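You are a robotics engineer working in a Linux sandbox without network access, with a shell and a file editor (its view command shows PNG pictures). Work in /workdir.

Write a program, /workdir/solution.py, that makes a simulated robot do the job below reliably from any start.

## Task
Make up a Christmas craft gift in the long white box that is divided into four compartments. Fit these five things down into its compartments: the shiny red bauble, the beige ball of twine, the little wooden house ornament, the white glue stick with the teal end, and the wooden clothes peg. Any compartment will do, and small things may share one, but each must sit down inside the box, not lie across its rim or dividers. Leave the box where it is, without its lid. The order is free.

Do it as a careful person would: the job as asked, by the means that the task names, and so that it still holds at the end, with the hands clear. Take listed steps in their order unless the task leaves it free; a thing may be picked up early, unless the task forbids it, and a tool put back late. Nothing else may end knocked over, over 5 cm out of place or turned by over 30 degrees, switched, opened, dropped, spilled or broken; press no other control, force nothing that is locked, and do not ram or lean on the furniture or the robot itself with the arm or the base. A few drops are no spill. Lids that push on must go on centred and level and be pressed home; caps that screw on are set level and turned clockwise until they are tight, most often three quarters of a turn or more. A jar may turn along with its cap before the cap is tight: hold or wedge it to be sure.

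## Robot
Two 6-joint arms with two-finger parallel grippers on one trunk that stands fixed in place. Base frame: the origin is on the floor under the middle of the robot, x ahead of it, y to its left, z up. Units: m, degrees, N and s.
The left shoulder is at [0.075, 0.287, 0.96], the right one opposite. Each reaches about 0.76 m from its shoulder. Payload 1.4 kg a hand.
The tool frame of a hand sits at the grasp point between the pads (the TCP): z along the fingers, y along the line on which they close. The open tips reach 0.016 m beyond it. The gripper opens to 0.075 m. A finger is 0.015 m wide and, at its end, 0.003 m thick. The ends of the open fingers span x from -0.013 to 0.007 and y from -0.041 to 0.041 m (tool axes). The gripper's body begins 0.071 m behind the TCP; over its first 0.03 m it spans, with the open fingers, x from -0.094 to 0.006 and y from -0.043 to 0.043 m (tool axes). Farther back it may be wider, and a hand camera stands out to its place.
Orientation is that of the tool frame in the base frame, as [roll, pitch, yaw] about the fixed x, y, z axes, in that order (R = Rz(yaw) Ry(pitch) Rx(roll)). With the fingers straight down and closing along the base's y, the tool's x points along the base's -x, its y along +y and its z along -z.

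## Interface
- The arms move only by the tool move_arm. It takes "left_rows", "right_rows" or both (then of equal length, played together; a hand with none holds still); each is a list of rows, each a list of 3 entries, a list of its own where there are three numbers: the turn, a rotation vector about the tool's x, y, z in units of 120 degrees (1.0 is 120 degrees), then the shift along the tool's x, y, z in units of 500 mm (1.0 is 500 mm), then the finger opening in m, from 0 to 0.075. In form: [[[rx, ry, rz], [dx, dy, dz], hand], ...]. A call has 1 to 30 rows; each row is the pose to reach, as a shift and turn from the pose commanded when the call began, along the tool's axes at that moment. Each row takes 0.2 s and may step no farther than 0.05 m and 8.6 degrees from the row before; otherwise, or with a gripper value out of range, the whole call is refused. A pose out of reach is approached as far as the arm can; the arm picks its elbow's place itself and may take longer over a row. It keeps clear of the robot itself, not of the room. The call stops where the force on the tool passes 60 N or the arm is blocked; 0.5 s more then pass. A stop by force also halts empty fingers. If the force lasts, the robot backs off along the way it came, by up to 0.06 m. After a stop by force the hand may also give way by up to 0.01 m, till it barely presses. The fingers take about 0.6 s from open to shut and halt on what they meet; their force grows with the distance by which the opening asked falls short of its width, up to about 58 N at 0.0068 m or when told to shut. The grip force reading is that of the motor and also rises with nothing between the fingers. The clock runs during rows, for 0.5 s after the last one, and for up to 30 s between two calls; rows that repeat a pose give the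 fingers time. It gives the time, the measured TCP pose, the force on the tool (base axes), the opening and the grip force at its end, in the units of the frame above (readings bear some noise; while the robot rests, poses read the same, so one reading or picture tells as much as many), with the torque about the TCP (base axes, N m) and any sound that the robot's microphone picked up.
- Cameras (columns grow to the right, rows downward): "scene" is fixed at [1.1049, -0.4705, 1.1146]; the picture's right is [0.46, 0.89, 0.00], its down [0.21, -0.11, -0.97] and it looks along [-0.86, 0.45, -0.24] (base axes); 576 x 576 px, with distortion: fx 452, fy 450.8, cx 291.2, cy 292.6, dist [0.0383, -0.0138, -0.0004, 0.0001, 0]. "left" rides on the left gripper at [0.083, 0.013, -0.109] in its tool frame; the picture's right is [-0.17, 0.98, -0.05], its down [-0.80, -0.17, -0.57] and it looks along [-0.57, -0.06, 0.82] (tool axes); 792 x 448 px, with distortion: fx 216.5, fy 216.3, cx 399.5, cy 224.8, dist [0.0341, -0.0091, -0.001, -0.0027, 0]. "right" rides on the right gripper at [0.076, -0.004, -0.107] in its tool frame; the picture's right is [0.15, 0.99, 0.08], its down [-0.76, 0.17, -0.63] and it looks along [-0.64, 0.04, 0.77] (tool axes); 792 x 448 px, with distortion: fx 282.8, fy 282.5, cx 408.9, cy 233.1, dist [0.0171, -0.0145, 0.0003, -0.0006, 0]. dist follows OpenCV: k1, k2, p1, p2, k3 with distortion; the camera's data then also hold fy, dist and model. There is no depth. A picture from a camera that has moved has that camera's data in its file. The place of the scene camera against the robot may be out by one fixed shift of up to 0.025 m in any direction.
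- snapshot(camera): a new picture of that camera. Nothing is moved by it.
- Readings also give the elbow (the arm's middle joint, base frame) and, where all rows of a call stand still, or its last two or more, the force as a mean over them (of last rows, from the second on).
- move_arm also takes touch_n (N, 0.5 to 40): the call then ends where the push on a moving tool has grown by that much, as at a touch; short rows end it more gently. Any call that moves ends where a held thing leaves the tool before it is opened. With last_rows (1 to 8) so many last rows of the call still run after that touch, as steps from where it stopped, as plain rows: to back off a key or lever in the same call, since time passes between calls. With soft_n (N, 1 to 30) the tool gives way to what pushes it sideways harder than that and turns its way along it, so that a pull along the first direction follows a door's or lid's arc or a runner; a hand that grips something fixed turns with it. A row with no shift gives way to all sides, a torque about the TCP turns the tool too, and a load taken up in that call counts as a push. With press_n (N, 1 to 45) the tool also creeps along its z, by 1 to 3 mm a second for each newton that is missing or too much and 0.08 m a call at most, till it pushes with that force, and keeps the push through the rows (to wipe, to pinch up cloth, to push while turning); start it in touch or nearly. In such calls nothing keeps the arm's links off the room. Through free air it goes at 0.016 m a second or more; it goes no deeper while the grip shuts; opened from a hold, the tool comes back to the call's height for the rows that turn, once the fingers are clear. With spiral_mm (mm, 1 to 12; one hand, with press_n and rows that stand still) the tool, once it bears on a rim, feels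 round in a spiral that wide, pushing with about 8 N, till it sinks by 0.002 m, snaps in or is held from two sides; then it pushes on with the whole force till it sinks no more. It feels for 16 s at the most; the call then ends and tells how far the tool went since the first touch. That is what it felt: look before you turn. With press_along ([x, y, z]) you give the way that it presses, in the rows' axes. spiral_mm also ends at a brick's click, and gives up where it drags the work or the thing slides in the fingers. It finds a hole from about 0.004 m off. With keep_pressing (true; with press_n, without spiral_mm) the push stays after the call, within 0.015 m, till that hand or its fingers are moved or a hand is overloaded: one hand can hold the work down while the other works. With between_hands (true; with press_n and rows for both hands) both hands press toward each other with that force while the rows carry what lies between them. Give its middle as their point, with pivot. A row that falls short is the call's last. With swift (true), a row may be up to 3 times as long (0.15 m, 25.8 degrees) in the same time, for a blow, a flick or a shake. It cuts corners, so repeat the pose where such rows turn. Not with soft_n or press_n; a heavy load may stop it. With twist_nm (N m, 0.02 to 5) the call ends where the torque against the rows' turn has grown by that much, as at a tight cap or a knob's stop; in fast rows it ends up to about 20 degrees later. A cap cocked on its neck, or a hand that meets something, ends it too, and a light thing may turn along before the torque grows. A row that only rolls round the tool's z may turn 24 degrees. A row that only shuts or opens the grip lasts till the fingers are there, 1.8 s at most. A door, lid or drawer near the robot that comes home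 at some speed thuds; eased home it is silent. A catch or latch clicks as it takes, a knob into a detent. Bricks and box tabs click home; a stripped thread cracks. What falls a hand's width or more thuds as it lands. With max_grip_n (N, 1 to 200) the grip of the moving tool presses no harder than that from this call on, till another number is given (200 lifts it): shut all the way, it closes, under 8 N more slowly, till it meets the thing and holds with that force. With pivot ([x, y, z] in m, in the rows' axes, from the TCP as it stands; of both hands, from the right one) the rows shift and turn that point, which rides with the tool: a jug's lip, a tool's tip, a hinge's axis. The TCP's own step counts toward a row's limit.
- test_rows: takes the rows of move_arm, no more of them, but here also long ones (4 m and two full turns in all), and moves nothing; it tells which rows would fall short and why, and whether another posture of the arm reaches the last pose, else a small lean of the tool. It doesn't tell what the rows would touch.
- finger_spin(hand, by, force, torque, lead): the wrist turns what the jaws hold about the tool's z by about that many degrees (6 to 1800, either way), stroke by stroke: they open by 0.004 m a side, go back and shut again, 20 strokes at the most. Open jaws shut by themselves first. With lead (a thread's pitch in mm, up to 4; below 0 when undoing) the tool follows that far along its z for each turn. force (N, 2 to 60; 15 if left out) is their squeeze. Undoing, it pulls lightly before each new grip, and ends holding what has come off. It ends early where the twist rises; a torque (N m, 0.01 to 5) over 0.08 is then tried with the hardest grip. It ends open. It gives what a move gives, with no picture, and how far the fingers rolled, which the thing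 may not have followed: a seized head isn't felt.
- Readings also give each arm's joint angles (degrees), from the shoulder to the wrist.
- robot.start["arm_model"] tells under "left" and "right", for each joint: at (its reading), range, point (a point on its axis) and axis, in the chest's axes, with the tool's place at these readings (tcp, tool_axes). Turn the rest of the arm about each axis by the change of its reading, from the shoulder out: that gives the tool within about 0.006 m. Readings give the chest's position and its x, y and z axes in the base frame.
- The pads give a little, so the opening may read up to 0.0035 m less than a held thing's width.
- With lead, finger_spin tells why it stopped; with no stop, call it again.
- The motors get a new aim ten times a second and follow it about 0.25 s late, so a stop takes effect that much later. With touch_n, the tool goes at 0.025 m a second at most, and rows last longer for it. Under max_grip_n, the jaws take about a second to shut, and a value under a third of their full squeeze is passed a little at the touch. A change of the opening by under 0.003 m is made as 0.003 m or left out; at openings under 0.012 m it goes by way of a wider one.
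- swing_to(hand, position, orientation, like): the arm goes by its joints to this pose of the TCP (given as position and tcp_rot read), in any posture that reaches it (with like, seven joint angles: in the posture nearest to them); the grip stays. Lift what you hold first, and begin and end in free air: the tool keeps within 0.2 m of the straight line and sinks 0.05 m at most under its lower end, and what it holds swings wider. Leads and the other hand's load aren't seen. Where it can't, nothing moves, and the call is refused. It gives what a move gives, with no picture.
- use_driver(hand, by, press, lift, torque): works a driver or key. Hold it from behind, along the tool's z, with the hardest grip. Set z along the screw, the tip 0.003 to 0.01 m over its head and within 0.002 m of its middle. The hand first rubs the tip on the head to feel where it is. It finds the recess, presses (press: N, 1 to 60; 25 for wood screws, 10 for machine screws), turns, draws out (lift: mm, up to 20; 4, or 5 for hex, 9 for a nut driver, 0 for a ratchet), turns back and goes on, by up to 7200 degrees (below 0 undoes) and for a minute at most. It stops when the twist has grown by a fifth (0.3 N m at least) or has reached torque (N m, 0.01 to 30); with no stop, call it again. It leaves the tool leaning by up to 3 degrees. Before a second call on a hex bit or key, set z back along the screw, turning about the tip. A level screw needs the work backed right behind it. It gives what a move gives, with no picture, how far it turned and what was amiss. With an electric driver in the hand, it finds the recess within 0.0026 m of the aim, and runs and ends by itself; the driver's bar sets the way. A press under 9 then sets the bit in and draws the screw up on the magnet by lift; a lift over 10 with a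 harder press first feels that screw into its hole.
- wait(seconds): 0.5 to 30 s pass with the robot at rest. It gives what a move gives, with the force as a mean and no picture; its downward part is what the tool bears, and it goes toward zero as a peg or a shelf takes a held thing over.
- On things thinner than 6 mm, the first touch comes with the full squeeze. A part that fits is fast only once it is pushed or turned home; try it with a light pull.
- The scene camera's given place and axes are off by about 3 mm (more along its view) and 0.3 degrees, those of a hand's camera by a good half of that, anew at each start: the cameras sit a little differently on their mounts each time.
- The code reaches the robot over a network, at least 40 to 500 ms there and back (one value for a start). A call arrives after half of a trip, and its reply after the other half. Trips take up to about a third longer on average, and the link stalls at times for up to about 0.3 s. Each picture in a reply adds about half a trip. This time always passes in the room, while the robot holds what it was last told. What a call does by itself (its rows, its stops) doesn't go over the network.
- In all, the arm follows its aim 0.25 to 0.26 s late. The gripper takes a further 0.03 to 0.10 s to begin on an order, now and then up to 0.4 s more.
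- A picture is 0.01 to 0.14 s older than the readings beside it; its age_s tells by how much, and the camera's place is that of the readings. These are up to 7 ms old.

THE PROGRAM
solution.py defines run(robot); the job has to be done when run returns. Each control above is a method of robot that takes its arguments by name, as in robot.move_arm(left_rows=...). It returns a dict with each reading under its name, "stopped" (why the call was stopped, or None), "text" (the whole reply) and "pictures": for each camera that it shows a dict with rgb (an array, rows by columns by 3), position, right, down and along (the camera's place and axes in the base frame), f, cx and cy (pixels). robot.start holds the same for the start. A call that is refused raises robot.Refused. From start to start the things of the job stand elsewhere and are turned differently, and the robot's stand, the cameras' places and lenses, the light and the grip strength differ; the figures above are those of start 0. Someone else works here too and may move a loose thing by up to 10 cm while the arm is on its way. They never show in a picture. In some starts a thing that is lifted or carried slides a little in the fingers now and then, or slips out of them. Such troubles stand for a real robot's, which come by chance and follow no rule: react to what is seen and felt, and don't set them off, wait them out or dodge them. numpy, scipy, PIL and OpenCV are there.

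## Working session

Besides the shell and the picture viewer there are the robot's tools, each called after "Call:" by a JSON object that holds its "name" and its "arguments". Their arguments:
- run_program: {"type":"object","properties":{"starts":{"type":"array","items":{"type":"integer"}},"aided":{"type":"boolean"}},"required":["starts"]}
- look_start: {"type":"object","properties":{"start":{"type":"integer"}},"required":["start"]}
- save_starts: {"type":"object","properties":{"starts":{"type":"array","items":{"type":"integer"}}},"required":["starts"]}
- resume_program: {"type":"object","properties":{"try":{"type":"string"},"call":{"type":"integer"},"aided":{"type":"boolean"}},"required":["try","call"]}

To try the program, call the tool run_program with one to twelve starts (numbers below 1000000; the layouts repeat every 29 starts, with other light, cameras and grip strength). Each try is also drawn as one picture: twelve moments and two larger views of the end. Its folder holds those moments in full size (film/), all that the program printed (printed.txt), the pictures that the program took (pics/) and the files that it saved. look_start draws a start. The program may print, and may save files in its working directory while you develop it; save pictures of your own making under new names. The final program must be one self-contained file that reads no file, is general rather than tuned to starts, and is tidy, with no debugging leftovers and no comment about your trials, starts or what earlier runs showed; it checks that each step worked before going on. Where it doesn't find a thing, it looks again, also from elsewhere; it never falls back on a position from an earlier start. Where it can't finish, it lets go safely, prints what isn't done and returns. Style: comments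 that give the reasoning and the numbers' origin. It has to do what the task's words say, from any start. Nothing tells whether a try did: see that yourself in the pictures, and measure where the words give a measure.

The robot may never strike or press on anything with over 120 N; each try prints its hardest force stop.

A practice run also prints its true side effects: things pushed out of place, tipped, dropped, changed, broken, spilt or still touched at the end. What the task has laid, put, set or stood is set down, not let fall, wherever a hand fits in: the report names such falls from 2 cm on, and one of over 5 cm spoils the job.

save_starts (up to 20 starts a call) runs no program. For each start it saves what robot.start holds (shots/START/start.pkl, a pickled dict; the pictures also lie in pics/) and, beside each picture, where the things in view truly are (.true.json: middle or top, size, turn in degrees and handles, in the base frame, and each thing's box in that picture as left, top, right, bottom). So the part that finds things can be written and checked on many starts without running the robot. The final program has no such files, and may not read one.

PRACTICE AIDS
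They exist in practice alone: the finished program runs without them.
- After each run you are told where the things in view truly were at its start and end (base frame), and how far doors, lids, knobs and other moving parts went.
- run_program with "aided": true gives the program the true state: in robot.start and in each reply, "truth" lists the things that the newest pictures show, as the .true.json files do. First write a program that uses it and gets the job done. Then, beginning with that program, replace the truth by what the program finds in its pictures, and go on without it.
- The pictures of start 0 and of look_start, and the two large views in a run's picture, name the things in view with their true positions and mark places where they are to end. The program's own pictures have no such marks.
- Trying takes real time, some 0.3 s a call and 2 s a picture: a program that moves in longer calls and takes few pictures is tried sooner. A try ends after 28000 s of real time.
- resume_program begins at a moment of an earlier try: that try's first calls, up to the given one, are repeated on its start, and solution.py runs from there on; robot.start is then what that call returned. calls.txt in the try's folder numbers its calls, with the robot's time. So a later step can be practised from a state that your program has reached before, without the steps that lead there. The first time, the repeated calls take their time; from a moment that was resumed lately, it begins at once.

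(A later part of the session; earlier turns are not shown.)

```bash
cd /workdir && cat parts/00_doc.py parts/50_calib.py parts/60_arm.py
```

```text
"""Fit a bauble, a ball of twine, a wooden house, a glue stick and a clothes peg down
into the compartments of a long white box.

1. Both hand cameras survey the table. The box's outline tells where the box is, and also
   how far the hands truly lie from their readings (Calibration).
2. The five things are found by laying models of them on the pictures (Scene).
3. For each thing, a hand, a grip and a compartment are chosen that leave room for the
   fingers and for the things still to come (Planner).
4. The hand closes in under its camera, checks its grip, lines the thing up over its
   compartment, lowers it step by step and lets go once it is down. Then it looks whether
   the thing sits there. What was moved or slipped is looked for and taken again (Job).

Lengths are in m and angles in radians, except where a table says mm and degrees.
"""


# --------------------------------------------------------------- calibration

class Calibration:
    """Where the hands, their cameras and the box truly are.

    The hands lie centimetres and degrees from where they are read, but for steady
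    reasons: each link sits a little askew and sags, and so does the camera's mount.
    A Kalman filter learns these flaws from every picture of the box and of the fingers.
    """

    # An arm's flaws: the twists (mm, degrees) of its base, its six links and the camera's
    # mount, and the sag of joints 2 to 5. Their spreads were fitted to pictures of the box.
    ARM_SPREAD = np.r_[np.ravel(np.repeat([MM, DEG], 3) * [
        (6, 6, 6, 0.7, 0.7, 0.7), (0.5, 0.5, 0.5, 0.1, 0.1, 0.1), (2, 2, 2, 0.2, 0.3, 0.2),
        (2, 2, 2, 0.2, 0.3, 0.2), (1, 1, 1, 0.4, 2.3, 0.4), (0.5, 0.5, 0.5, 1.4, 0.1, 0.1),
        (0.7, 0.7, 0.7, 0.1, 0.1, 2.4), (2.5, 2.5, 2.5, 0.25, 0.25, 0.25)]),
        np.array([0.25, 0.25, 0.5, 0.6]) * DEG]
    USUAL = np.r_[np.zeros(4), -1.1, np.zeros(43), 0.5, 0.15, 0.9, 0.8] * DEG
    PART = {"left": np.arange(52), "right": np.arange(52, 104), "box": np.arange(104, 108)}
    SCATTER = 0.7, 0.1  # mm and degrees that differ from picture to picture
    SURPRISE = 22  # chi-square of six numbers that chance passes once in a thousand

    def __init__(self, start):
        self.mount = {hand: inverse(read_pose(start, hand)) @ View(start["pictures"][hand]).pose
                      for hand in SIDE}
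        # The box (x, y, z, heading) is somewhere ahead, on a top of a desk's height.
        self.state = np.r_[self.USUAL, self.USUAL, 0.55, 0, 0.76, 0]
        self.spread = np.diag(np.r_[self.ARM_SPREAD, self.ARM_SPREAD, 0.3, 0.3, 0.015, 3] ** 2)

    def values(self, part, state=None):
        return (self.state if state is None else state)[..., self.PART[part]]

    def box(self, state=None):
        values = self.values("box", state)
        return pose(about(2, values[..., 3]), values[..., :3])

    def tool(self, hand, joints, state=None):
        """The true tool pose at joint readings."""
        flaws, _, sag = np.split(self.values(hand, state), [42, 48], -1)
        return forward(hand, joints + (sag * burden(joints)) @ np.eye(4, 6, 1),
                       flaws.reshape(*flaws.shape[:-1], 7, 6))

    def joints(self, hand, tool, rounds=3):
        """The joint readings at which the tool truly has this pose."""
        joints = backward(hand, tool)
        for _ in range(rounds):
            joints = backward(hand, tool @ inverse(self.tool(hand, joints)) @ forward(hand, joints))
        return joints

    def eye(self, hand, state=None):
        """The camera's pose in the tool's frame."""
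        return self.mount[hand] @ twist(self.values(hand, state)[..., 42:48])

    def camera(self, view, state=None):
        return self.tool(view.hand, view.joints, state) @ self.eye(view.hand, state)

    def box_from(self, view):
        """The box's pose in a view's camera frame, as a function of the state."""
        return lambda state: inverse(self.camera(view, state)) @ self.box(state)

    def loosen_box(self, shift, angle):
        """Allow for the box having slid by about so many mm and degrees."""
        index = self.PART["box"]
        self.spread[index, index] += np.array([shift * MM, shift * MM, 0, angle * DEG]) ** 2

    def loosen_arm(self, hand, share):
        """Give the flaws of the arm's base and links back a share of their spread."""
        index = self.PART[hand][:42]
        self.spread[index, index] += (share * self.ARM_SPREAD[:42]) ** 2

    def linearised(self, predict, state):
        """A predicted pose, the rates of its twist by the state, and its own scatter."""
        poses = predict(state + 1e-6 * np.eye(len(state) + 1, len(state), -1))
        rates = untwist(inverse(poses[0]) @ poses[1:]).T / 1e-6
        return poses[0], rates, covariance(*self.SCATTER, inverse(poses[0]))

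    def doubt(self, predict):
        _, rates, scatter = self.linearised(predict, self.state)
        return rates @ self.spread @ rates.T + scatter

    def learn(self, predict, seen, known):
        """Take in a pose seen with the information `known`, unless it is unbelievable."""
        state = self.state
        for _ in range(4):
            expected, rates, scatter = self.linearised(predict, state)
            miss = untwist(inverse(expected) @ seen) + rates @ (state - self.state)
            doubt = rates @ self.spread @ rates.T + scatter + 2 * np.linalg.inv(known + np.eye(6))
            gain = np.linalg.solve(doubt, rates @ self.spread).T
            state = self.state + gain @ miss
        if miss @ np.linalg.solve(doubt, miss) > self.SURPRISE:
            return False
        self.state, self.spread = state, self.spread - gain @ doubt @ gain.T
        return True

    def sight_fingers(self, view):
        """Learn the camera's mount from the outline of the fingers."""
        view.pose = self.eye(view.hand)
        fingers = gripper_shape(view.gap)
        shifts = grid(*[np.arange(-9, 9.1, 0.75) * MM] * 3)
        where = pose(place=shifts[view.match(fingers, pose()[None], shifts, 1.2)[0].argmax()])
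        where, known = fit([view], fingers, where, covariance(3, 0.25, view.pose),
                           (2, 1.5, 1, 1), pose())
        return self.learn(lambda state: inverse(self.eye(view.hand, state)),
                          inverse(view.pose) @ where, known)

    def sight_box(self, view, others=()):
        """Learn from the box's outline about where it is expected. True if it is there,
        False if it is not, None if too little of it is in sight to tell."""
        view.pose, box = self.camera(view), self.box()
        if view.match(BOX, box[None], others=others)[1] < 0.2:
            return None
        self.loosen_arm(view.hand, 0.05)  # the flaws are not all there is: old pictures fade
        doubt = 2 * self.doubt(self.box_from(view)) + covariance(np.array([1, 1, 0]), 0.2)
        best = fit_box(view, box[None], doubt, box, others)
        if best.clarity < BOX_CLEAR:
            doubt += covariance(5, 0.5)
            poses = box @ twist(RANDOM.multivariate_normal(np.zeros(6), doubt / 2, 300))
            starts = likeliest(view, poses, grid(*[np.arange(-3, 4) * 5 * MM] * 2, [0]), 5)
            farther = fit_box(view, starts, doubt, box, others)
            best = farther if farther.score > 1.15 * best.score else best
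        sighting = self.box_from(view), best.seen, best.known
        learnt = best.clarity > BOX_FAINT and self.learn(*sighting)
        if not learnt and best.clarity > BOX_CLEAR and best.score > 0.12:
            # So clear a sight is right: either the box has slid or the filter is too sure.
            self.loosen_box(8, 3)
            self.loosen_arm(view.hand, 0.4)
            learnt = self.learn(*sighting)
        view.pose = self.camera(view)
        return bool(learnt)

    def find_box(self, views, others=()):
        """Search views for the box anywhere in reach; the fullest sight of it counts."""
        fits = []
        for view in views:
            view.pose = self.camera(view)
            height = self.box()[2, 3]
            middles = grid(np.arange(0.38, 0.76, 0.09), np.arange(-0.27, 0.28, 0.09),
                           height + np.array([-15, 0, 15]) * MM)
            headings = pose(about(2, np.arange(0, 180, 5) * DEG))
            poses = np.concatenate([shifted(headings, middle) for middle in middles])
            starts = likeliest(view, poses, grid(*[np.arange(-7, 8) * 6 * MM] * 2, [0]), 10)
            fits.append((fit_box(view, starts, covariance(20, 4), None, others), view))
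            if fits[-1][0].score > BOX_CLEAR:
                break
        best, view = max(fits, key=lambda pair: pair[0].score)
        if best.clarity < BOX_FAINT or best.score < BOX_FAINT / 2:
            return False
        # The box looks the same turned by half a turn: keep the nearer heading.
        flipped = (view.pose @ best.seen)[:3, 0] @ self.box()[:3, 0] < 0
        self.loosen_box(100, 45)
        half_turn = pose(about(2, np.pi * flipped))
        if not self.learn(lambda state: self.box_from(view)(state) @ half_turn,
                          best.seen, best.known):
            return False
        return any([self.sight_box(other, others) for other in views if other is not view])

    def locate_box(self, views, others):
        """Learn from views of the box: where it was last seen, or else wherever it is."""
        known = self.spread[-1, -1] < (10 * DEG) ** 2
        sights = [self.sight_box(view, others) for view in views if known]
        return sights.count(True) > sights.count(False) or self.find_box(views, others)


# ---------------------------------------------------------------------- arms

TRAVEL_HEIGHT = 115 * MM  # the house's loop, the highest thing in reach, ends at 95 mm
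EMPTY_GAP = 4 * MM  # the thinnest thing, the peg, keeps the pads 7 mm apart or more
LEAST_GRIP_STEP = 3.3 * MM  # the gripper may leave out a change of under 3 mm


class Setback(Exception):
    """A step did not go as planned: the hand has to come clear and look again."""


def within_reach(joints):
    """Room (radians) that a posture leaves. A nearly straight elbow follows badly, so
    it counts as ending 10 degrees early."""
    return np.minimum(joint_room(joints), joints[..., 2] - JOINT_LOW[2] - 10 * DEG)


def pointing(hand, place, tilt, heading):
    """A tool pose with the fingers down, tilted away from the arm's base (degrees)."""
    out = np.arctan2(*(place - arm_base(hand)).T[1::-1])
    return pose(about(2, out) @ about(1, np.pi - tilt * DEG) @ about(2, out - heading * DEG), place)


def drawn_back(tool, rise):
    """A tool pose raised along the pads' plane, so that they pass what lies between them."""
    way = UP - tool[:3, 1] * tool[2, 1]
    return shifted(tool, way * rise / way[2])


class Arm:
    """One arm, moved by true tool poses.

    `goal` is the posture last wanted, `aim` the one commanded for it and `joints` the one
    read. Friction holds each joint a little behind its aim, on the side that it came from
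    (`drag`, -1 to 1). What error is left at the tool, `trim` learns and makes good.
    """

    FRICTION = np.array([0.22, 0.5, 0.4, 0.3, 0.18, 0.2]) * DEG  # the measured lag
    PLAY = np.array([0.1, 0, 0, 0, 0, 0]) * DEG  # the part of it that only pictures show

    def __init__(self, robot, hand, calibration):
        self.robot, self.hand, self.calibration = robot, hand, calibration
        self.drag, self.trim, self.opening = np.zeros(6), np.zeros(3), WIDEST
        self.note(robot.start)
        self.aim = self.goal = self.joints
        self.adrift = False  # after a call that was cut short, `aim` is only a guess
        self.view = None  # the latest picture
        # The thing held, its pose in the tool's frame, and the tool's when it was taken.
        self.load = self.grasp = self.source = None

    def note(self, reply):
        self.joints = backward(self.hand, read_pose(reply, self.hand)) - self.PLAY * self.drag
        self.gap, self.squeeze = reply[self.hand + "_finger_gap"], reply[self.hand + "_grip_force"]

    def holds(self):
        return self.load is not None and self.gap > EMPTY_GAP

    def tool(self):
        return self.calibration.tool(self.hand, self.joints)

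    def posture(self, tool):
        """Joints for a tool pose; if that is too far, the hand tilts outward till it reaches."""
        out = unit(np.cross(tool[:3, 3] - arm_base(self.hand), UP))
        tilted = pose(turn(np.arange(60)[:, None] * DEG * out) @ tool[:3, :3], tool[:3, 3])
        joints = self.calibration.joints(self.hand, tilted)
        joints[:, 4:] = np.clip(joints[:, 4:], JOINT_LOW[4:] + DEG, JOINT_HIGH[4:] - DEG)
        return joints[np.minimum(within_reach(joints), 0).argmax()]

    def miss(self, tool):
        """The shift and the turn that would bring the hand to its posture for a tool pose."""
        here, there = forward(self.hand, np.array([self.joints, self.posture(tool)]))
        return (there - here)[:3, 3], turn_vector(there[:3, :3] @ here[:3, :3].T)

    def send(self, aims, **options):
        """Command a run of postures, cut into rows of 40 mm and 8 degrees at most. A load
        goes at half that pace: should it fall, it does not roll so far."""
        rows, stride = [self.aim], (20 if self.load else 40) * MM
        for aim in aims:
            fine = forward(self.hand, np.linspace(rows[-1], aim, 21))
            steps = untwist(inverse(fine[:-1]) @ fine[1:])
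            size = np.maximum(norm(steps[:, :3]) / stride, norm(steps[:, 3:]) / (8 * DEG)).max()
            rows += list(np.linspace(rows[-1], aim, int(20 * size) + 2)[1:])
        for first in range(0, len(rows) - 1, 30):
            batch = np.array(rows[first:first + 31])
            poses = forward(self.hand, batch)
            options[self.hand + "_rows"] = [
                [list(step[3:] / (120 * DEG)), list(step[:3] / 0.5), float(self.opening)]
                for step in untwist(inverse(poses[0]) @ poses[1:])]
            try:
                reply = self.robot.move_arm(**options)
            except self.robot.Refused as refusal:
                raise Setback(f"a move was refused: {refusal}") from None
            self.note(reply)
            short = reply["stopped"] or any("out of reach" in key for key in reply)
            self.aim = self.joints if short else batch[-1]
            self.adrift |= bool(short)
            if self.load and not self.holds():
                raise Setback("it slipped out of the fingers")
            if reply["stopped"]:
                raise Setback(f"the {self.hand} arm stopped: {reply['stopped']}")
            if short:
                return

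    def follow(self, tools):
        """Move through some tool poses without a halt."""
        aims = []
        for tool in tools:
            goal = self.posture(shifted(tool, self.trim))
            self.drag = np.clip(self.drag + (goal - self.goal) / (0.25 * DEG), -1, 1)
            self.goal = goal
            lag = self.FRICTION * self.drag
            lag[1] *= burden(goal)[0]  # the shoulder's friction grows with its load
            aims.append(goal + lag)
        self.send(aims)

    def step(self, tool, gains=(0.4, 0.4, 0.6)):
        """Move to a nearby pose and learn from the shift that is left, which is returned.
        The soft joints press with 0.45 N a mm, so the trim's limit keeps any push light."""
        self.follow([tool])
        left = self.miss(tool)[0]
        self.trim = np.clip(self.trim + left * gains, -8 * MM, 8 * MM)
        return left

    def line(self, goal, stride):
        """Poses on the straight way from here to a goal."""
        start = self.tool()
        way, swing = (goal - start)[:3, 3], turn_vector(goal[:3, :3] @ start[:3, :3].T)
        shares = np.linspace(0, 1, int(norm(way) / stride) + 2)[1:, None]
        return pose(turn(shares * swing) @ start[:3, :3], start[:3, 3] + shares * way)

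    def lift(self, goal):
        self.follow(self.line(goal, 10 * MM))

    def lower(self, goal, stride=11 * MM):
        """Go down to a pose step by step. A hand that is held up eases off to a touch."""
        tools, free_trim = self.line(goal, stride), self.trim
        for k, tool in enumerate(tools, 1):
            slack = stride / (2 if k < len(tools) else 8)
            if not any(self.step(tool)[2] > -slack for _ in range(3)):
                self.trim = free_trim  # what was learnt while pushing would drag the box along
                self.follow([shifted(self.tool(), -3 * MM * UP)])
                return

    def above(self, tool, height):
        """This pose, raised as far as hand and load need to clear a height over the table."""
        for _ in range(3):
            reached = self.calibration.tool(self.hand, self.posture(tool))
            balls = gripper_at(reached, self.gap)
            if self.load:
                balls = np.vstack([balls, balls_at(reached @ self.grasp, self.load.balls)])
            lack = self.calibration.box()[2, 3] + height - (balls[:, 2] - balls[:, 3]).min()
            tool = shifted(tool, max(lack, 0) * UP)
        return tool

    def rise(self):
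        """Go straight up till hand and load are over everything."""
        high = self.above(self.tool(), TRAVEL_HEIGHT)
        if self.miss(high)[0][2] > 8 * MM:
            self.lift(high)

    def travel(self, goal):
        """Go over everything to a goal, or to the place above it."""
        self.rise()
        end = self.posture(self.above(goal, TRAVEL_HEIGHT))
        path = self.calibration.tool(self.hand, np.linspace(self.joints, end, 6)[1:])
        path = [self.above(tool, TRAVEL_HEIGHT) for tool in path]
        was_adrift, self.adrift = self.adrift, False
        self.follow(path)
        if was_adrift and not self.adrift:  # in free air, the arm shows what it was told
            self.aim, self.goal = self.aim + self.joints - self.goal, self.joints
            self.follow(path[-1:])

    def reach(self, tool):
        """Go to a pose just over the things. True if the hand was nearly there."""
        shift, swing = self.miss(tool)
        if norm(shift[:2]) > 25 * MM or norm(swing) > 12 * DEG:
            self.travel(tool)
        self.lower(tool, 22 * MM)
        for _ in range(3):
            if norm(self.miss(tool)[0][:2]) > 1.2 * MM:
                self.step(tool, (0.4, 0.4, 0))  # in height, friction would only make it hunt
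        if norm(self.miss(tool)[0] * (1, 1, 0.5)) > 10 * MM:
            raise Setback("something is in the hand's way")
        return norm(shift[:2]) < 10 * MM and abs(shift[2]) < 25 * MM and norm(swing) < 8 * DEG

    def grip(self, opening, **options):
        self.opening = np.clip(opening, 0, WIDEST)
        self.send([self.aim] * 3, **options)

    def release(self, opening):
        with suppress(Setback):  # the robot stops a call in which it notices the load gone
            self.grip(opening)

    def look(self):
        """A picture from this hand, with the posture at which it was taken."""
        picture = self.robot.snapshot(camera=self.hand)["pictures"][self.hand]
        view = self.view = View(picture, self.hand, self.gap)
        read = view.pose @ inverse(self.calibration.mount[self.hand])
        view.joints = backward(self.hand, read) - self.PLAY * self.drag
        return view
```

```bash
cd /workdir && cat parts/25_things.py parts/70_plan.py; cat dev/trace.py dev/sum.sh
```

```text
def prism(outline, span, axis=2, **options):
    """A flat part: an outline in mm, drawn out along an axis."""
    corners = [np.insert(np.array(corner, float), axis, end) for corner in outline for end in span]
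    return Solid(np.array(corners) * MM, **options)


def ring(a, b, count):
    angles = np.arange(count) * 2 * np.pi / count
    return np.c_[a * np.cos(angles), b * np.sin(angles)]


class Thing:
    """What is known of a thing beforehand (mm, degrees). It is gripped at its frame's origin.

    body, trim: convex parts; the body is gripped and searched for, the trim sticks out of it.
    bulk, loop: balls (x, y, z, radius) that fill the room which body and trim need.
    rests:      the ways it can lie, as (axis, angle, headings worth telling apart).
    colours:    for each colour, points that show it.
    outline:    the score that its outline gets in a good picture.
    flats:      the directions across which the pads can hold it; none if any will do.
    bite:       how far the fingertips should reach past its origin, at the least.
    slide:      how far from its origin the grip may be, along x and (pads across y) up z.
    sway:       by how much it may be turned about its x, y and z when it is set down.
    force:      of the grip, in N; 20 is ample for things of under 100 g.
    """

    def __init__(self, name, body, bulk, rests, colours, outline, sway,
                 trim=(), loop=(), flats=(), bite=8, slide=(0, 0, 0), force=20):
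        self.name, self.outline, self.force = name, outline, force
        self.body, self.shape = Shape(*body), Shape(*body, *trim)
        self.bulk, self.loop = np.array(bulk) * MM, np.reshape(loop, (-1, 4)) * MM
        self.balls = np.vstack([self.bulk, self.loop])
        self.colours = {colour: np.array(points) * MM for colour, points in colours.items()}
        self.flats = np.reshape([flats, np.negative(flats)], (-1, 3))
        self.bite, self.slide, self.sway = bite * MM, np.array(slide) * MM, np.array(sway) * DEG
        self.rests = []
        for axis, angle, headings in rests:
            rest = pose(about(axis, angle * DEG))
            rest[2, 3] = -apply(rest, self.body.corners)[:, 2].min()
            self.rests.append(pose(about(2, np.arange(headings) * 2 * np.pi / headings)) @ rest)


# All sizes were measured off calibrated pictures of the things.
GABLE = np.array([(19.5, -28), (28.8, 1.4), (-1, 30.7), (-19.6, 6), (-19.5, -28)])
HOUSE_LOOP = np.array([(0, 30), (9, 37), (13.5, 44), (12, 52), (7, 60), (0, 65)])
BAUBLE_LOOP = np.array([(34, 0), (40, 8), (47, 14.5), (57, 13.5), (66, 8), (74, 0)])
TWINE_HALF = np.array([(32.5, 0), (31.9, 15), (30, 24.5), (25.2, 30.2)])
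PEG_HALF = np.array([(-36, 6.6), (-36, 5.2), (-5, 0.6), (36, 0.6), (36, 5.5)])
CORE = np.vstack([np.eye(3), -np.eye(3)])

BAUBLE = Thing(
    "red bauble",
    body=[turned(27.85 * ring(1, 1, 48)[np.arange(-11, 12, 2)], spacing=9 * MM)],
    trim=[turned([(5.7, 26), (5.7, 32)], sides=10, axis=0, spacing=2 * MM),
          prism([*BAUBLE_LOOP, *BAUBLE_LOOP * (1, -1)], (-0.1, 0.1), spacing=3 * MM)],
    bulk=[(0, 0, 0, 27.5)],
    loop=[(28, 0, 0, 6.5)] + [(x, s * y, 0, 1.5) for x, y in BAUBLE_LOOP[1:] for s in (1, -1)],
    rests=[(1, 0, 1)], colours={"red": 18 * CORE}, outline=0.45, sway=(70, 45, 45))
TWINE = Thing(
    "ball of twine",
    body=[turned([*TWINE_HALF, *TWINE_HALF * (1, -1)], sides=20),
          turned([(5.7, 30.3), (5.7, 30.4)], sides=12)],
    bulk=[(x, y, z, 12) for x, y in ring(18.5, 18.5, 12) for z in (-17.5, 17.5)],
    force=35,  # it only just fits, and a brush with a divider must not turn it in the pads
    rests=[(1, 0, 1), (1, 90, 24)], colours={"wound": 18 * CORE}, outline=0.35,
    sway=(15, 15, 15), flats=[(x, y, 0) for x, y in ring(1, 1, 120)[:60]])
HOUSE = Thing(
    "wooden house",
    body=[prism(GABLE, (-11.5, 11.5), axis=1, creases=True),
          prism(ring(6, 9.5, 12) + (0.3, -13), (-12.2, -12), axis=1)],
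    trim=[prism([*HOUSE_LOOP, *HOUSE_LOOP * (-1, 1)], (-2.1, -1.9), axis=0, spacing=3 * MM)],
    bulk=([(x, y, z, 5) for x, z in 0.87 * GABLE for y in (-7, 7)]
          + [(x, 0, z, 12) for x, z in ((-8, -16), (9, -16), (-8, 3), (15, 0), (0, 14))]),
    loop=[(-2, s * y, z, 1.5) for y, z in HOUSE_LOOP[1:] for s in (1, -1)],
    rests=[(0, 0, 36), (0, 90, 36), (0, -90, 36), (1, -90, 36), (1, 72.5, 36)],
    colours={"wood": CORE * (12, 5, 8) + (2, 0, 7)}, outline=0.36,
    sway=(8, 10, 8), flats=[(0, 1, 0), (1, 0, 0)], slide=(10, 0, 15))
GLUE = Thing(
    "glue stick",
    body=[turned([(12.4, -47.5), (12.4, 47.5)], sides=16, axis=0)],
    bulk=[(x, 0, 0, 12.5) for x in np.linspace(-38, 38, 7)],
    rests=[(1, 0, 60)],
    colours={"teal": [(x, 0, 0) for x in (33, 37, 40, 43)],
             "white": [(x, 0, 0) for x in (-20, -14, -8, -2)]}, outline=0.45,
    sway=(60, 20, 20), flats=[(0, y, z) for y, z in ring(1, 1, 120)[:60]], slide=(15, 0, 0))
PEG = Thing(
    "clothes peg",
    body=[prism(PEG_HALF * (1, side), (-4, 4)) for side in (1, -1)],
    bulk=[(x, 0, 1, 6) for x in np.linspace(-33, 33, 9)],
    rests=[(0, 0, 72), (0, 90, 72)],
    colours={"wood": [(x, y, 2) for x in (-12, 20, 28) for y in (-3.5, 3.5)],
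             "spring": [(-2, 0, 4)], "slit": [(x, 0, 4) for x in (-20, -14, 10, 12)]},
    outline=0.18, sway=(45, 25, 25), flats=[(0, 1, 0), (0, 0, 1)], bite=2, slide=(12, 0, 0))
THINGS = PEG, GLUE, BAUBLE, TWINE, HOUSE  # the lowest first: they are least in the fingers' way

# The box's frame: the origin under its middle, on the table, x along its length.
BOX_X, BOX_Y, BOX_TOP, WALL, FLOOR = 135, 64.7, 65.5, 1.6, 4
DIVIDER_PITCH, DIVIDER_TOP, DIVIDER = 67, 57, 2.2
BOX = Shape(
    *[block((-BOX_X, BOX_X), (s * BOX_Y, s * (BOX_Y - WALL)), (0, BOX_TOP), spacing=8 * MM)
      for s in (1, -1)],
    *[block((s * BOX_X, s * (BOX_X - WALL)), (-BOX_Y, BOX_Y), (0, BOX_TOP), spacing=8 * MM)
      for s in (1, -1)],
    *[block((x - DIVIDER / 2, x + DIVIDER / 2), (WALL - BOX_Y, BOX_Y - WALL),
            (WALL, DIVIDER_TOP), spacing=8 * MM) for x in (-DIVIDER_PITCH, 0, DIVIDER_PITCH)],
    block((-BOX_X, BOX_X), (-BOX_Y, BOX_Y), (0, WALL), drawn=False))

WIDEST = 75 * MM
# A finger is a wedge. Its sections in mm: (tool z, back x, front x, thickness).
FINGER = [(16, -8, 6.2, 1.6), (-12, -30, 6.7, 5.5), (-40, -52, 5.7, 17.8), (-54, -96, 5.7, 23)]


def finger_section(section, gap, side):
    z, back, front, thickness = section
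    return np.array([(x, side * (gap / MM / 2 + 0.5 + y), z)
                     for x in (back, front) for y in (0, thickness)]) * MM


def gripper_shape(gap):
    """The gripper as its own camera sees it; only the fingers' lower parts have edges."""
    parts = [block((-90, 6), (-gap / MM / 2 - 25, gap / MM / 2 + 25), (-75, -61), drawn=False),
             block((-90, 0), (-50, 50), (-140, -70), drawn=False)]
    for side in (1, -1):
        sections = [finger_section(s, gap, side) for s in FINGER + [(-66, -96, 5.7, 23)]]
        for k, (low, high) in enumerate(zip(sections, sections[1:])):
            part = Solid(np.vstack([low, high]), 2 * MM, drawn=k < 2)
            edges = part.edges
            part.edges = edges[((edges[:, 5] != 0) | (edges[:, 2] > 0)) & (edges[:, 0] > -40 * MM)]
            parts.append(part)
    return Shape(*parts)


def gripper_balls():
    """The shut gripper's balls, and by how much of the gap each moves along y."""
    rows = []
    levels, backs, fronts, thicks = np.array(FINGER[::-1]).T
    for z in np.linspace(15, -54, 12):
        back, front = np.interp(z, levels, backs), np.interp(z, levels, fronts)
        # Its hollow outer side meets a wall as if it were straight.
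        thick = np.interp(z, levels[[0, -1]], thicks[[0, -1]])
        spots = [(back, 1), (front, 1)] + [(x, thick) for x in np.linspace(back, front, 4)]
        rows += [(x, side * y, z, 1, side / 2) for x, y in spots for side in (1, -1)]
    rows += [(x, side * 12, -68, 16, side / 2) for x in (-82, -44, -6) for side in (1, -1)]
    rows += [(x, y, -86, 24, 0) for x in (-76, -12) for y in (-25, 25)]  # the body
    rows += [(-44, 0, z, 42, 0) for z in (-115, -145, -175)]  # motor and wrist
    rows += [(90, 0, -124, 17, 0), (55, 0, -124, 15, 0), (20, 0, -120, 15, 0)]  # the camera
    rows = np.array(rows, np.float32)
    return rows[:, :4] * MM, rows[:, 4:] * np.float32([0, 1, 0, 0])


GRIPPER, GRIPPER_PARTING = gripper_balls()


def balls_at(where, balls):
    balls = np.float32(np.broadcast_to(balls, where.shape[:-2] + balls.shape[-2:]))
    return np.concatenate([apply(np.float32(where), balls[..., :3]), balls[..., 3:]], -1)


def gripper_at(tool, gap):
    gap = np.float32(np.minimum(gap, WIDEST))
    return balls_at(tool, GRIPPER + gap[..., None, None] * GRIPPER_PARTING)


# ------------------------------------------------------------------ planning
# The fingers flare to 10 cm, the compartments are 6.5 cm wide and the far ones lie at
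# the end of the arms' reach. So grip and resting place are chosen together, by a random
# search for the least risk. Room is reckoned with balls, as rows of (x, y, z, radius).

PICK_PLAY, RELEASE_PLAY = 20 * MM, 8 * MM  # opening beyond a thing's width
GENTLE_FALL = 15 * MM  # from 2 cm on a thing counts as let fall


def past_corner(a, b):
    """Signed distance from the quarter plane in which a and b are both negative."""
    return np.where(np.minimum(a, b) > 0, np.sqrt(a * a + b * b), np.maximum(a, b))


def slot_sides(slot):
    """Where compartment 0 to 3 begins and ends along the box."""
    low = np.where(slot > 0, (slot - 2) * DIVIDER_PITCH + DIVIDER / 2, WALL - BOX_X)
    high = np.where(slot < 3, (slot - 1) * DIVIDER_PITCH - DIVIDER / 2, BOX_X - WALL)
    return np.float32(low * MM), np.float32(high * MM)


def slot_at(place):
    """The compartment at a place in the box's frame; None beside the box."""
    if abs(place[0]) < BOX_X * MM and abs(place[1]) < BOX_Y * MM:
        return np.clip(np.floor(place[0] / (DIVIDER_PITCH * MM)) + 2, 0, 3)
    return None


def box_room(balls, slot=None):
    """Clearance of balls (box frame) that come down beside the box or into a compartment."""
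    x, y, z, radius = np.moveaxis(balls, -1, 0)
    z = z - 2 * MM  # a finger's edge dips between two of its balls
    over_rim = z - BOX_TOP * MM
    beside = past_corner(abs(x) - BOX_X * MM, abs(y) - BOX_Y * MM)
    room = past_corner(beside, over_rim)
    if slot is not None:
        low, high = slot_sides(np.asarray(slot)[..., None])
        within = np.minimum(past_corner(-beside - WALL * MM, over_rim),
                            past_corner(np.minimum(x - low, high - x), z - DIVIDER_TOP * MM))
        # Only the hand's large parts may hang outside: a wall could pass between small balls.
        room = np.where(radius > 14 * MM, np.maximum(within, room), within)
    return (room - radius).min(-1)


def ball_room(coming, lying):
    """Clearance of balls (..., n, 4) that come from above to balls (m, 4) that lie there."""
    room = np.full(coming.shape[:-1], np.float32(0.1))
    if len(lying):
        outside = np.maximum((lying[:, :3] - lying[:, 3:]).min(0) - UP - coming[..., :3],
                             coming[..., :3] - (lying[:, :3] + lying[:, 3:]).max(0))
        near = outside.max(-1) < coming[..., 3] + 15 * MM
        x, y, z, radius = coming[near].T.copy()
        room[near] = np.min([np.sqrt((x - a) ** 2 + (y - b) ** 2 + np.maximum(z - c, 0) ** 2) - r
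                             for a, b, c, r in np.float32(lying)], 0) - radius
    return room.min(-1)


def risk(room):
    """1 at a touch, falling off with 2.5 mm, which is about how exactly the hand moves."""
    depth = -np.asarray(room, float) / (2.5 * MM)
    return np.where(depth < 0, np.exp(np.minimum(depth, 0)), (1 + depth) ** 2)


def reach_risk(calibration, hand, tool):
    """Risk of a tool pose, and of the last 15 mm down to it; a degree counts as 1 mm."""
    room = np.minimum(*[within_reach(calibration.joints(hand, shifted(tool, rise * UP), 1))
                        for rise in (0, 0.015)])
    joints = backward(hand, tool)
    too_far = norm((forward(hand, joints) - tool)[..., :3, 3])
    # Past 50 degrees of tilt the forearm comes down among the things on the table.
    flat = np.maximum(np.arccos(-0.999 * tool[..., 2, 2]) - 50 * DEG, 0) / (15 * DEG)
    # With the elbow under 45 degrees, the hand's height scatters by 5 mm and more.
    shaky = 0.3 * ramp(joints[..., 2], 50 * DEG, 25 * DEG)
    return risk(room / DEG * MM - too_far) + flat ** 2 + shaky + 0.5 * (1 + tool[..., 2, 2])


Way = namedtuple("Way", "risk side slot genes opening pick grasp spot lying coming")


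def among(ways, index):
    return Way(*[field[index] for field in ways])


class Planner:
    """The ways to take one thing from where it lies and set it into the box.

    A way has the fingers' opening and the tool's pose at the pick, the thing's pose in
    the tool's frame (`grasp`) and in the box's at the release (`spot`), and the balls of
    the thing (`lying`) and of thing and gripper (`coming`) there. It is made from 16
    genes between -1 and 1: eight for the grip and eight for the spot.
    """

    def __init__(self, calibration, thing, where, around):
        self.calibration, self.thing, self.where = calibration, thing, where
        self.around = around  # the balls of each other thing, in the box's frame
        self.reserved = []  # those of the things and grippers that are still to come
        self.held = None  # once gripped: the grasp, and the gap between the pads

    def grips(self, hand, genes):
        """For genes of grips: risk, opening, tool pose, grasp and the width held."""
        thing, rotation = self.thing, self.where[:3, :3]
        heading, cant, lean, slide, climb, bite, skew, tip = genes.T
        across = (about(2, np.pi * heading) @ about(0, 45 * DEG * cant))[:, :, 1] @ rotation
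        if len(thing.flats):
            across = thing.flats[(across @ thing.flats.T).argmax(1)]
        spans = across @ thing.body.corners.T
        width, middle = np.ptp(spans, axis=1), (spans.max(1) + spans.min(1)) / 2
        point = np.c_[slide, 0 * slide, np.maximum(climb, 0) * abs(across[:, 1])] * thing.slide
        point += across * (middle - (point * across).sum(1))[:, None]
        y = across @ rotation.T
        x = unit(np.cross(UP + 1e-6, y))
        upright = pose(np.stack([x, y, np.cross(x, y)], -1), apply(self.where, point))
        bite = thing.bite + (3 + 7 * bite) * MM
        # The pad's middle line runs back from the tip by 0.3 mm for each mm up.
        leaning = (pose(about(1, -(10 + 65 * lean) * DEG))
                   @ pose(place=np.c_[MM + 0.3 * bite, 0 * bite, bite - 16 * MM]))
        grasp = inverse(upright @ leaning) @ self.where
        # The hand may come askew: the light thing then turns square to the pads as they shut.
        askew = pose(about(2, 30 * DEG * skew ** 3) @ about(0, 30 * DEG * tip ** 3))
        tool = upright @ askew @ leaning
        needed = 2 * abs(apply(inverse(tool) @ self.where, thing.shape.corners)[..., 1]).max(1)
        opening = np.minimum(needed + PICK_PLAY, WIDEST)

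        to_box = inverse(self.calibration.box())
        gripper = gripper_at(to_box @ tool, opening)
        risks = (reach_risk(self.calibration, hand, tool) + risk(bite - thing.bite + 4 * MM)
                 + risk(2 * (gripper[..., 2] - gripper[..., 3]).min(1) + 4 * MM)
                 + risk(box_room(gripper, slot_at((to_box @ self.where)[:3, 3])))
                 + sum(risk(ball_room(gripper, balls) - 3 * MM) for balls in self.around)
                 + 0.05 * slide ** 2 + (point[:, 2] / (30 * MM)) ** 2 + 0.3 * y[:, 2] ** 2
                 + 2 * skew ** 4 + 6 * tip ** 4)
        if len(thing.loop):
            x, y, z, radius = np.moveaxis(balls_at(grasp, thing.loop), -1, 0)
            # Distance from a shut finger: from its tip, its front, its slanting back, its pad.
            off = np.max([z - 16 * MM, x - 7 * MM, 0.62 * z - 0.79 * x - 16.5 * MM,
                          width[:, None] / 2 - abs(y)], 0)
            risks += risk((np.minimum(off, z + 66 * MM) - radius).min(1) + 2 * MM)
        return risks, opening, tool, grasp, width

    def ways(self, hand, genes):
        thing, box = self.thing, self.calibration.box()
        if self.held:
            grasp, width = (np.repeat([value], len(genes), 0) for value in self.held)
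            risks, opening, pick = 0, width, self.where @ inverse(grasp)
        else:
            risks, opening, pick, grasp, width = self.grips(hand, genes[:, :8])
        sway, (heading, drop, slot, along, across) = genes[:, 8:11], genes[:, 11:].T
        slot = np.floor(1.999 * slot + 2)
        spot = pose(about(2, np.pi * heading) @ self.where[:3, :3] @ turn(sway * thing.sway))
        balls = balls_at(spot, thing.balls)
        least = (balls[..., :3] - balls[..., 3:]).min(1).T
        most = (balls[..., :3] + balls[..., 3:]).max(1).T
        inner = (BOX_Y - WALL) * MM
        for k, share, (low, high) in (0, along, slot_sides(slot)), (1, across, (-inner, inner)):
            spot[:, k, 3] = ((1 - share) * (low - least[k]) + (1 + share) * (high - most[k])) / 2
        spot[:, 2, 3] = FLOOR * MM - least[2] + (drop + 1) ** 2 * 9 * MM
        heights = thing.body.corners @ self.where[2, :3]
        fall = np.maximum(spot[:, 2, 3] + heights.min() - FLOOR * MM, 0)
        place = spot @ inverse(grasp)
        lying, gripper = balls_at(spot, thing.balls), gripper_at(place, width + RELEASE_PLAY)
        # It may come to lie on another thing, but only after sinking under the rim.
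        sink = np.maximum(fall + np.ptp(heights) - (BOX_TOP - FLOOR) * MM, 0)
        coming = np.concatenate([lying - np.float32(sink[:, None, None] * (*UP, 0)), gripper], 1)
        # A finger that grazes a wall only nudges the box; a thing on its top edge is stuck.
        risks = (risks + reach_risk(self.calibration, hand, box @ place)
                 + risk(box_room(lying, slot) + MM) + risk(box_room(gripper, slot) + 2 * MM)
                 + risk((gripper[..., 2] - gripper[..., 3]).min(1) + 3 * MM)
                 + sum(risk(ball_room(coming, balls)) for balls in self.around)
                 + sum(risk(ball_room(lying * [1, 1, -1, 1], balls * [1, 1, -1, 1]))
                       for balls in self.reserved)
                 + 0.3 * fall / GENTLE_FALL + (fall / GENTLE_FALL) ** 3 + 0.05 * (sway ** 2).sum(1))
        if thing is BAUBLE:
            # Its stiff loop has to get under the dividers' tops, too, and 5 degrees
            # of doubt about its heading make 7 mm at its end.
            loop = lying[:, 1:]
            risks += (risk(DIVIDER_TOP * MM + fall - loop[..., 2].max(1))
                      + risk(box_room(loop, slot) - 9 * MM))
        return Way(risks, np.full(len(genes), SIDE[hand]), slot, genes, opening, pick, grasp, spot,
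                   lying, coming)

    def search(self, hand, seeds=np.zeros((0, 16)), slot=None, rounds=30):
        """The least risky way for each of 15 parts of each compartment (or of one), best
        first. Keeping them all lets things make room for each other."""
        genes = np.vstack([seeds, RANDOM.uniform(-1, 1, (1500, 16))])
        kept, kept_risks = np.zeros((0, 16)), np.zeros(0)
        for scale in np.geomspace(0.4, 0.08, rounds):
            if slot is not None:
                genes[:, 13] = (slot - 1.5) / 2
            risks = np.r_[kept_risks, self.ways(hand, genes).risk]
            genes, risks = np.vstack([kept, genes])[risks.argsort()], np.sort(risks)
            parts = np.floor((0.9995 * genes[:, 13:] + 1) / 2 * [4, 3, 5]) @ [15, 5, 1]
            first = np.sort(np.unique(parts, return_index=True)[1])
            kept, kept_risks = genes[first], risks[first]
            odds = 1 / (kept_risks + 1)
            genes = kept[RANDOM.choice(len(kept), 500, p=odds / odds.sum())]
            genes += (RANDOM.normal(0, scale, genes.shape) * RANDOM.exponential(1, (500, 1))
                      * (RANDOM.random(genes.shape) < 0.3))
            genes[:, [0, 11]] = wrap(np.pi * genes[:, [0, 11]]) / np.pi
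            genes = np.clip(genes, -1, 1)
        return self.ways(hand, kept)

    def revise(self, hand, way):
        """A way brought up to date; if it has grown riskier, the best one in its compartment."""
        same = among(self.ways(hand, way.genes[None]), 0)
        if same.risk < way.risk + 0.3:
            return same
        return among(self.search(hand, way.genes[None], way.slot), 0)


def arrange(options):
    """One way for each thing, in their order, so that together they risk least."""
    beam = [(0.0, [])]
    for ways in options:
        longer = []
        for total, chosen in beam:
            risks = total + ways.risk + sum(risk(ball_room(ways.coming, way.lying))
                                            + 0.1 * (ways.slot == way.slot) for way in chosen)
            longer += [(risks[k], chosen + [among(ways, k)]) for k in np.argsort(risks)[:25]]
        longer.sort(key=lambda entry: entry[0])
        # No more than four alike in their compartments, or these would crowd out the rest.
        beam, counts = [], Counter()
        for total, chosen in longer:
            slots = tuple(way.slot for way in chosen)
            counts[slots] += 1
            if counts[slots] <= (4 if len(chosen) > 1 else 15) and len(beam) < 120:
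                beam.append((total, chosen))
    return beam[0]
# ---- development tracing (not part of the final program)
import resource,builtins,pickle,time,traceback
np.set_printoptions(precision=1,suppress=True,linewidth=220)
_LOG=open('log.txt','w',buffering=1);_REC=[];_S={'n':0,'pic':0,'t':0,'truth':{}}
def _log(*a):
    m=resource.getrusage(0).ru_maxrss>>10
    if m>_S.get('m',0)+20: _S['m']=m;builtins.print(f"[{_S['n']} {_S['t']:.0f}s] MEM",m,file=_LOG)
    builtins.print(f"[{_S['n']} {_S['t']:.0f}s]",*a,file=_LOG)
def print(*a): _log('PRINT',*a);builtins.print(*a)
_LONG={'box':'divided bauble box',TWINE:'ball of twine',HOUSE:'wooden house ornament',BAUBLE:'boxed bauble',GLUE:'glue stick',PEG:'clothes peg'}
def _a(T): return f'tilt{np.arccos(-T[2,2]*.9999)/DEG:3.0f} cant{np.arcsin(T[2,1])/DEG:4.0f} lean{np.arctan2(-T[2,0],-T[2,2])/DEG:4.0f}'
def _p(T): return f"{T[:3,3]/MM} rpy{Rotation.from_matrix(T[:3,:3]).as_euler('xyz',degrees=True).round()}"
def _w(w): return f"{'LR'[int(w.side<0)]}{w.slot:.0f} risk {w.risk:.1f} pick {_a(w.pick)} sk{(30*w.genes[6:8]**3).round()} grasp {w.grasp[:3,3]/MM} place {_a(w.spot@inverse(w.grasp))} spot {_p(w.spot)} room {box_room(w.lying,w.slot)/MM:.0f} {box_room(w.coming[len(w.lying):],w.slot)/MM:.0f}"
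class _Robot:
    def __init__(s,r): s.r=r;s.start=r.start;s.Refused=r.Refused;_REC.append(r.start);_S['truth'].update({t['name']:t for t in r.start.get('truth',[])})
    def move_arm(s,**k):
        o=s.r.move_arm(**k);_S['n']+=1;_S['t']=o['t'];_S['last']=o;_REC.append({a:b for a,b in o.items() if a not in('truth',) and (a!='text' or o['stopped'])})
        odd={a:b for a,b in o.items() if b and a not in('t','text','truth','pictures') and not a.startswith(('left_','right_','chest')) and 'allow a turn' not in a}
        if odd:_log('ODD',odd)
        return o
    def snapshot(s,**k):
        if _S['n']>900: raise KeyError('too long')
        o=s.r.snapshot(**k);_S['n']+=1;_S['pic']+=1;_REC.append(o);_S['truth'].update({t['name']:t for t in o.get('truth',[])});return o
def _wrap(owner,name,after):
    f=getattr(owner,name) if owner else globals()[name]
    def g(*a,**k):
        t=time.process_time();r=f(*a,**k);_S['dt']=time.process_time()-t;after(r,*a,**k);return r
    setattr(owner,name,g) if owner else globals().__setitem__(name,g)
def _draw(view,items,name):
    im=cv2.resize(view.rgb[...,::-1],None,fx=1.5,fy=1.5,interpolation=cv2.INTER_CUBIC)
    for sh,T,col in items:
        _,P,px,st=view.outline(sh,T[None])
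        for p,s,z in zip(px,st,P[:,2]):
            a=((p-s*.25+.5)*1.5-.5)*16;b=((p+s*.25+.5)*1.5-.5)*16
            if z>.02 and abs(a).max()<1e6: cv2.line(im,tuple(int(x) for x in a),tuple(int(x) for x in b),col,1,cv2.LINE_AA,4)
    cv2.imwrite(name,im)
def _follow(r,s,postures,**k):
    B=inverse(s.calibration.box());T=s.tool();G=postures[-1]
    _log('   mv',s.hand[0],'at',(B@T)[:3,3]/MM,'err',(B@T-B@G)[:3,3]/MM,'F',_S['last'][s.hand+'_ft_force'],f'gap {s.gap/MM:.1f}','trim',s.trim/MM,f'j3 {s.joints[2]/DEG:.0f}')
def _send(r,s,aims,**k): _AIMS.append((_S['n'],s.hand,np.array(aims),s.aim,s.goal,s.drag,s.joints,s.trim,s.load and s.load.name))
_AIMS=[]
def _look(v,s):
    v.n=_S['n'];_log(f'  pic {v.n}',s.hand,_a(s.tool()))
def _sight(r,s,v,others=()):
    m=np.ravel(v.match(BOX,s.box()[None],others=others))
    _log(f'  box in pic {v.n}',r,f'{m[0]/(m[1]+.01):.2f} seen {m[1]:.2f}',s.state[-4:-1]/MM,round(s.state[-1]/DEG,1));_draw(v,[(BOX,s.box(),(255,0,0))]+[(a,b,(0,255,255)) for a,b in others],f'b{v.n:03d}.jpg')
def _err(cal,th,T):
    t=_S['truth']
    if _LONG['box'] not in t or _LONG[th] not in t: return ''
    b=t[_LONG['box']];B=pose(about(2,b['yaw']*DEG),b['centre'][:2]+[b['centre'][2]-.0328]);E=cal.box()
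    if B[:3,0]@E[:3,0]<0:B=B@pose(about(2,np.pi))
    C=th.shape.corners;c=(C.min(0)+C.max(0))/2-(th is HOUSE)*np.array([.003,0,0])
    return f"ERR {(apply(inverse(E)@T,c[None])-apply(inverse(B),np.array([t[_LONG[th]]['centre']])))[0]/MM}"
def _watch(r,s,arm):
    if arm.load:
        v=r[0];T=s.calibration.tool(v.hand,v.joints)@arm.grasp;B=inverse(s.calibration.box())
        _log('  held',arm.load.name,_p(B@T),_err(s.calibration,arm.load,T),'ray',10*unit((B@T-B@v.pose)[:3,3]))
_wrap(Scene,'watch',_watch)
def _find(r,s,th,views,*a,**k):
    _log(f' find {th.name} {[v.n for v in views]} {a} -> {r:.2f}',*([_p(s.in_box(th)),_err(s.calibration,th,s.where(th))] if th in s.places else []),f"{_S['dt']:.0f}s")
    if th in s.places and len(views)<5:
        for v in views:_draw(v,[(th.shape,s.where(th),(0,255,0))],f'f{v.n:03d}.jpg')
def _inhand(r,v,th,g,f):
    m=np.ravel(v.match(th.body,r[None],blur=.8))
    _log(f'  in hand pic {v.n} {m[0]/(m[1]+.1)/th.outline:.2f} seen {m[1]:.2f} moved',(r-g)[:3,3]/MM,turn_vector(r[:3,:3]@g[:3,:3].T)/DEG);_draw(v,[(th.shape,g,(0,0,255)),(th.shape,r,(0,255,0))],f'h{v.n:03d}.jpg')
_wrap(Arm,'send',_send);_wrap(Arm,'follow',_follow);_wrap(Arm,'look',_look);_wrap(Calibration,'sight_box',_sight);_wrap(Scene,'find',_find);_wrap(None,'in_hand',_inhand)
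_wrap(Arm,'lower',lambda r,s,g,*a:_log('  lower',a,'miss',s.miss(g)[0]/MM))
_wrap(Arm,'grip',lambda r,s,o,**k:_log(f'  grip {o/MM:.1f} gap {s.gap/MM:.1f}',_S['last'][s.hand+'_grip_force'],'at',(inverse(s.calibration.box())@s.tool())[:3,3]/MM))
_wrap(Planner,'revise',lambda r,s,h,w,**k:_log(' revise',f"{_S['dt']:.0f}s",_w(r)))
_wrap(None,'arrange',lambda r,o:[_log(f'PLAN {r[0]:.1f}',_w(w)) for w in r[1]])
_wrap(Calibration,'find_box',lambda r,s,*a:_log(' find_box',r,f"{_S['dt']:.0f}s"))
_run=run
def run(robot):
    t=time.time()
    try:_run(_Robot(robot))
    except Exception: print(traceback.format_exc())
    finally:
        _log(f'END real {time.time()-t:.0f}s cpu {time.process_time():.0f}s pics',_S['pic']);pickle.dump(_AIMS,open('aims.pkl','wb'));pickle.dump(_REC,open('rec.pkl','wb'))
#!/bin/bash
for d in /workdir/runs/$1_*; do echo "== $(basename $d)"; grep -h -E "PRINT|ODD" $d/log.txt | grep -v "All five" | sed -E "s/; the commanded pose is now the measured one//g" | cut -c1-150; grep -E " grip " $d/log.txt | awk '{printf "%s/%s/%s ", $4,$6,$7} END {print ""}'; grep -E " find " $d/log.txt | sed -E 's/^\[([0-9]+).* ([a-z]+) \[[0-9, ]+\] \(.*-> ([-0-9.]+).*/\1 \2 \3/' | awk '$3<0.62{printf "%s:%s:%s ", $1,$2,$3} END {print ""}'; done
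```

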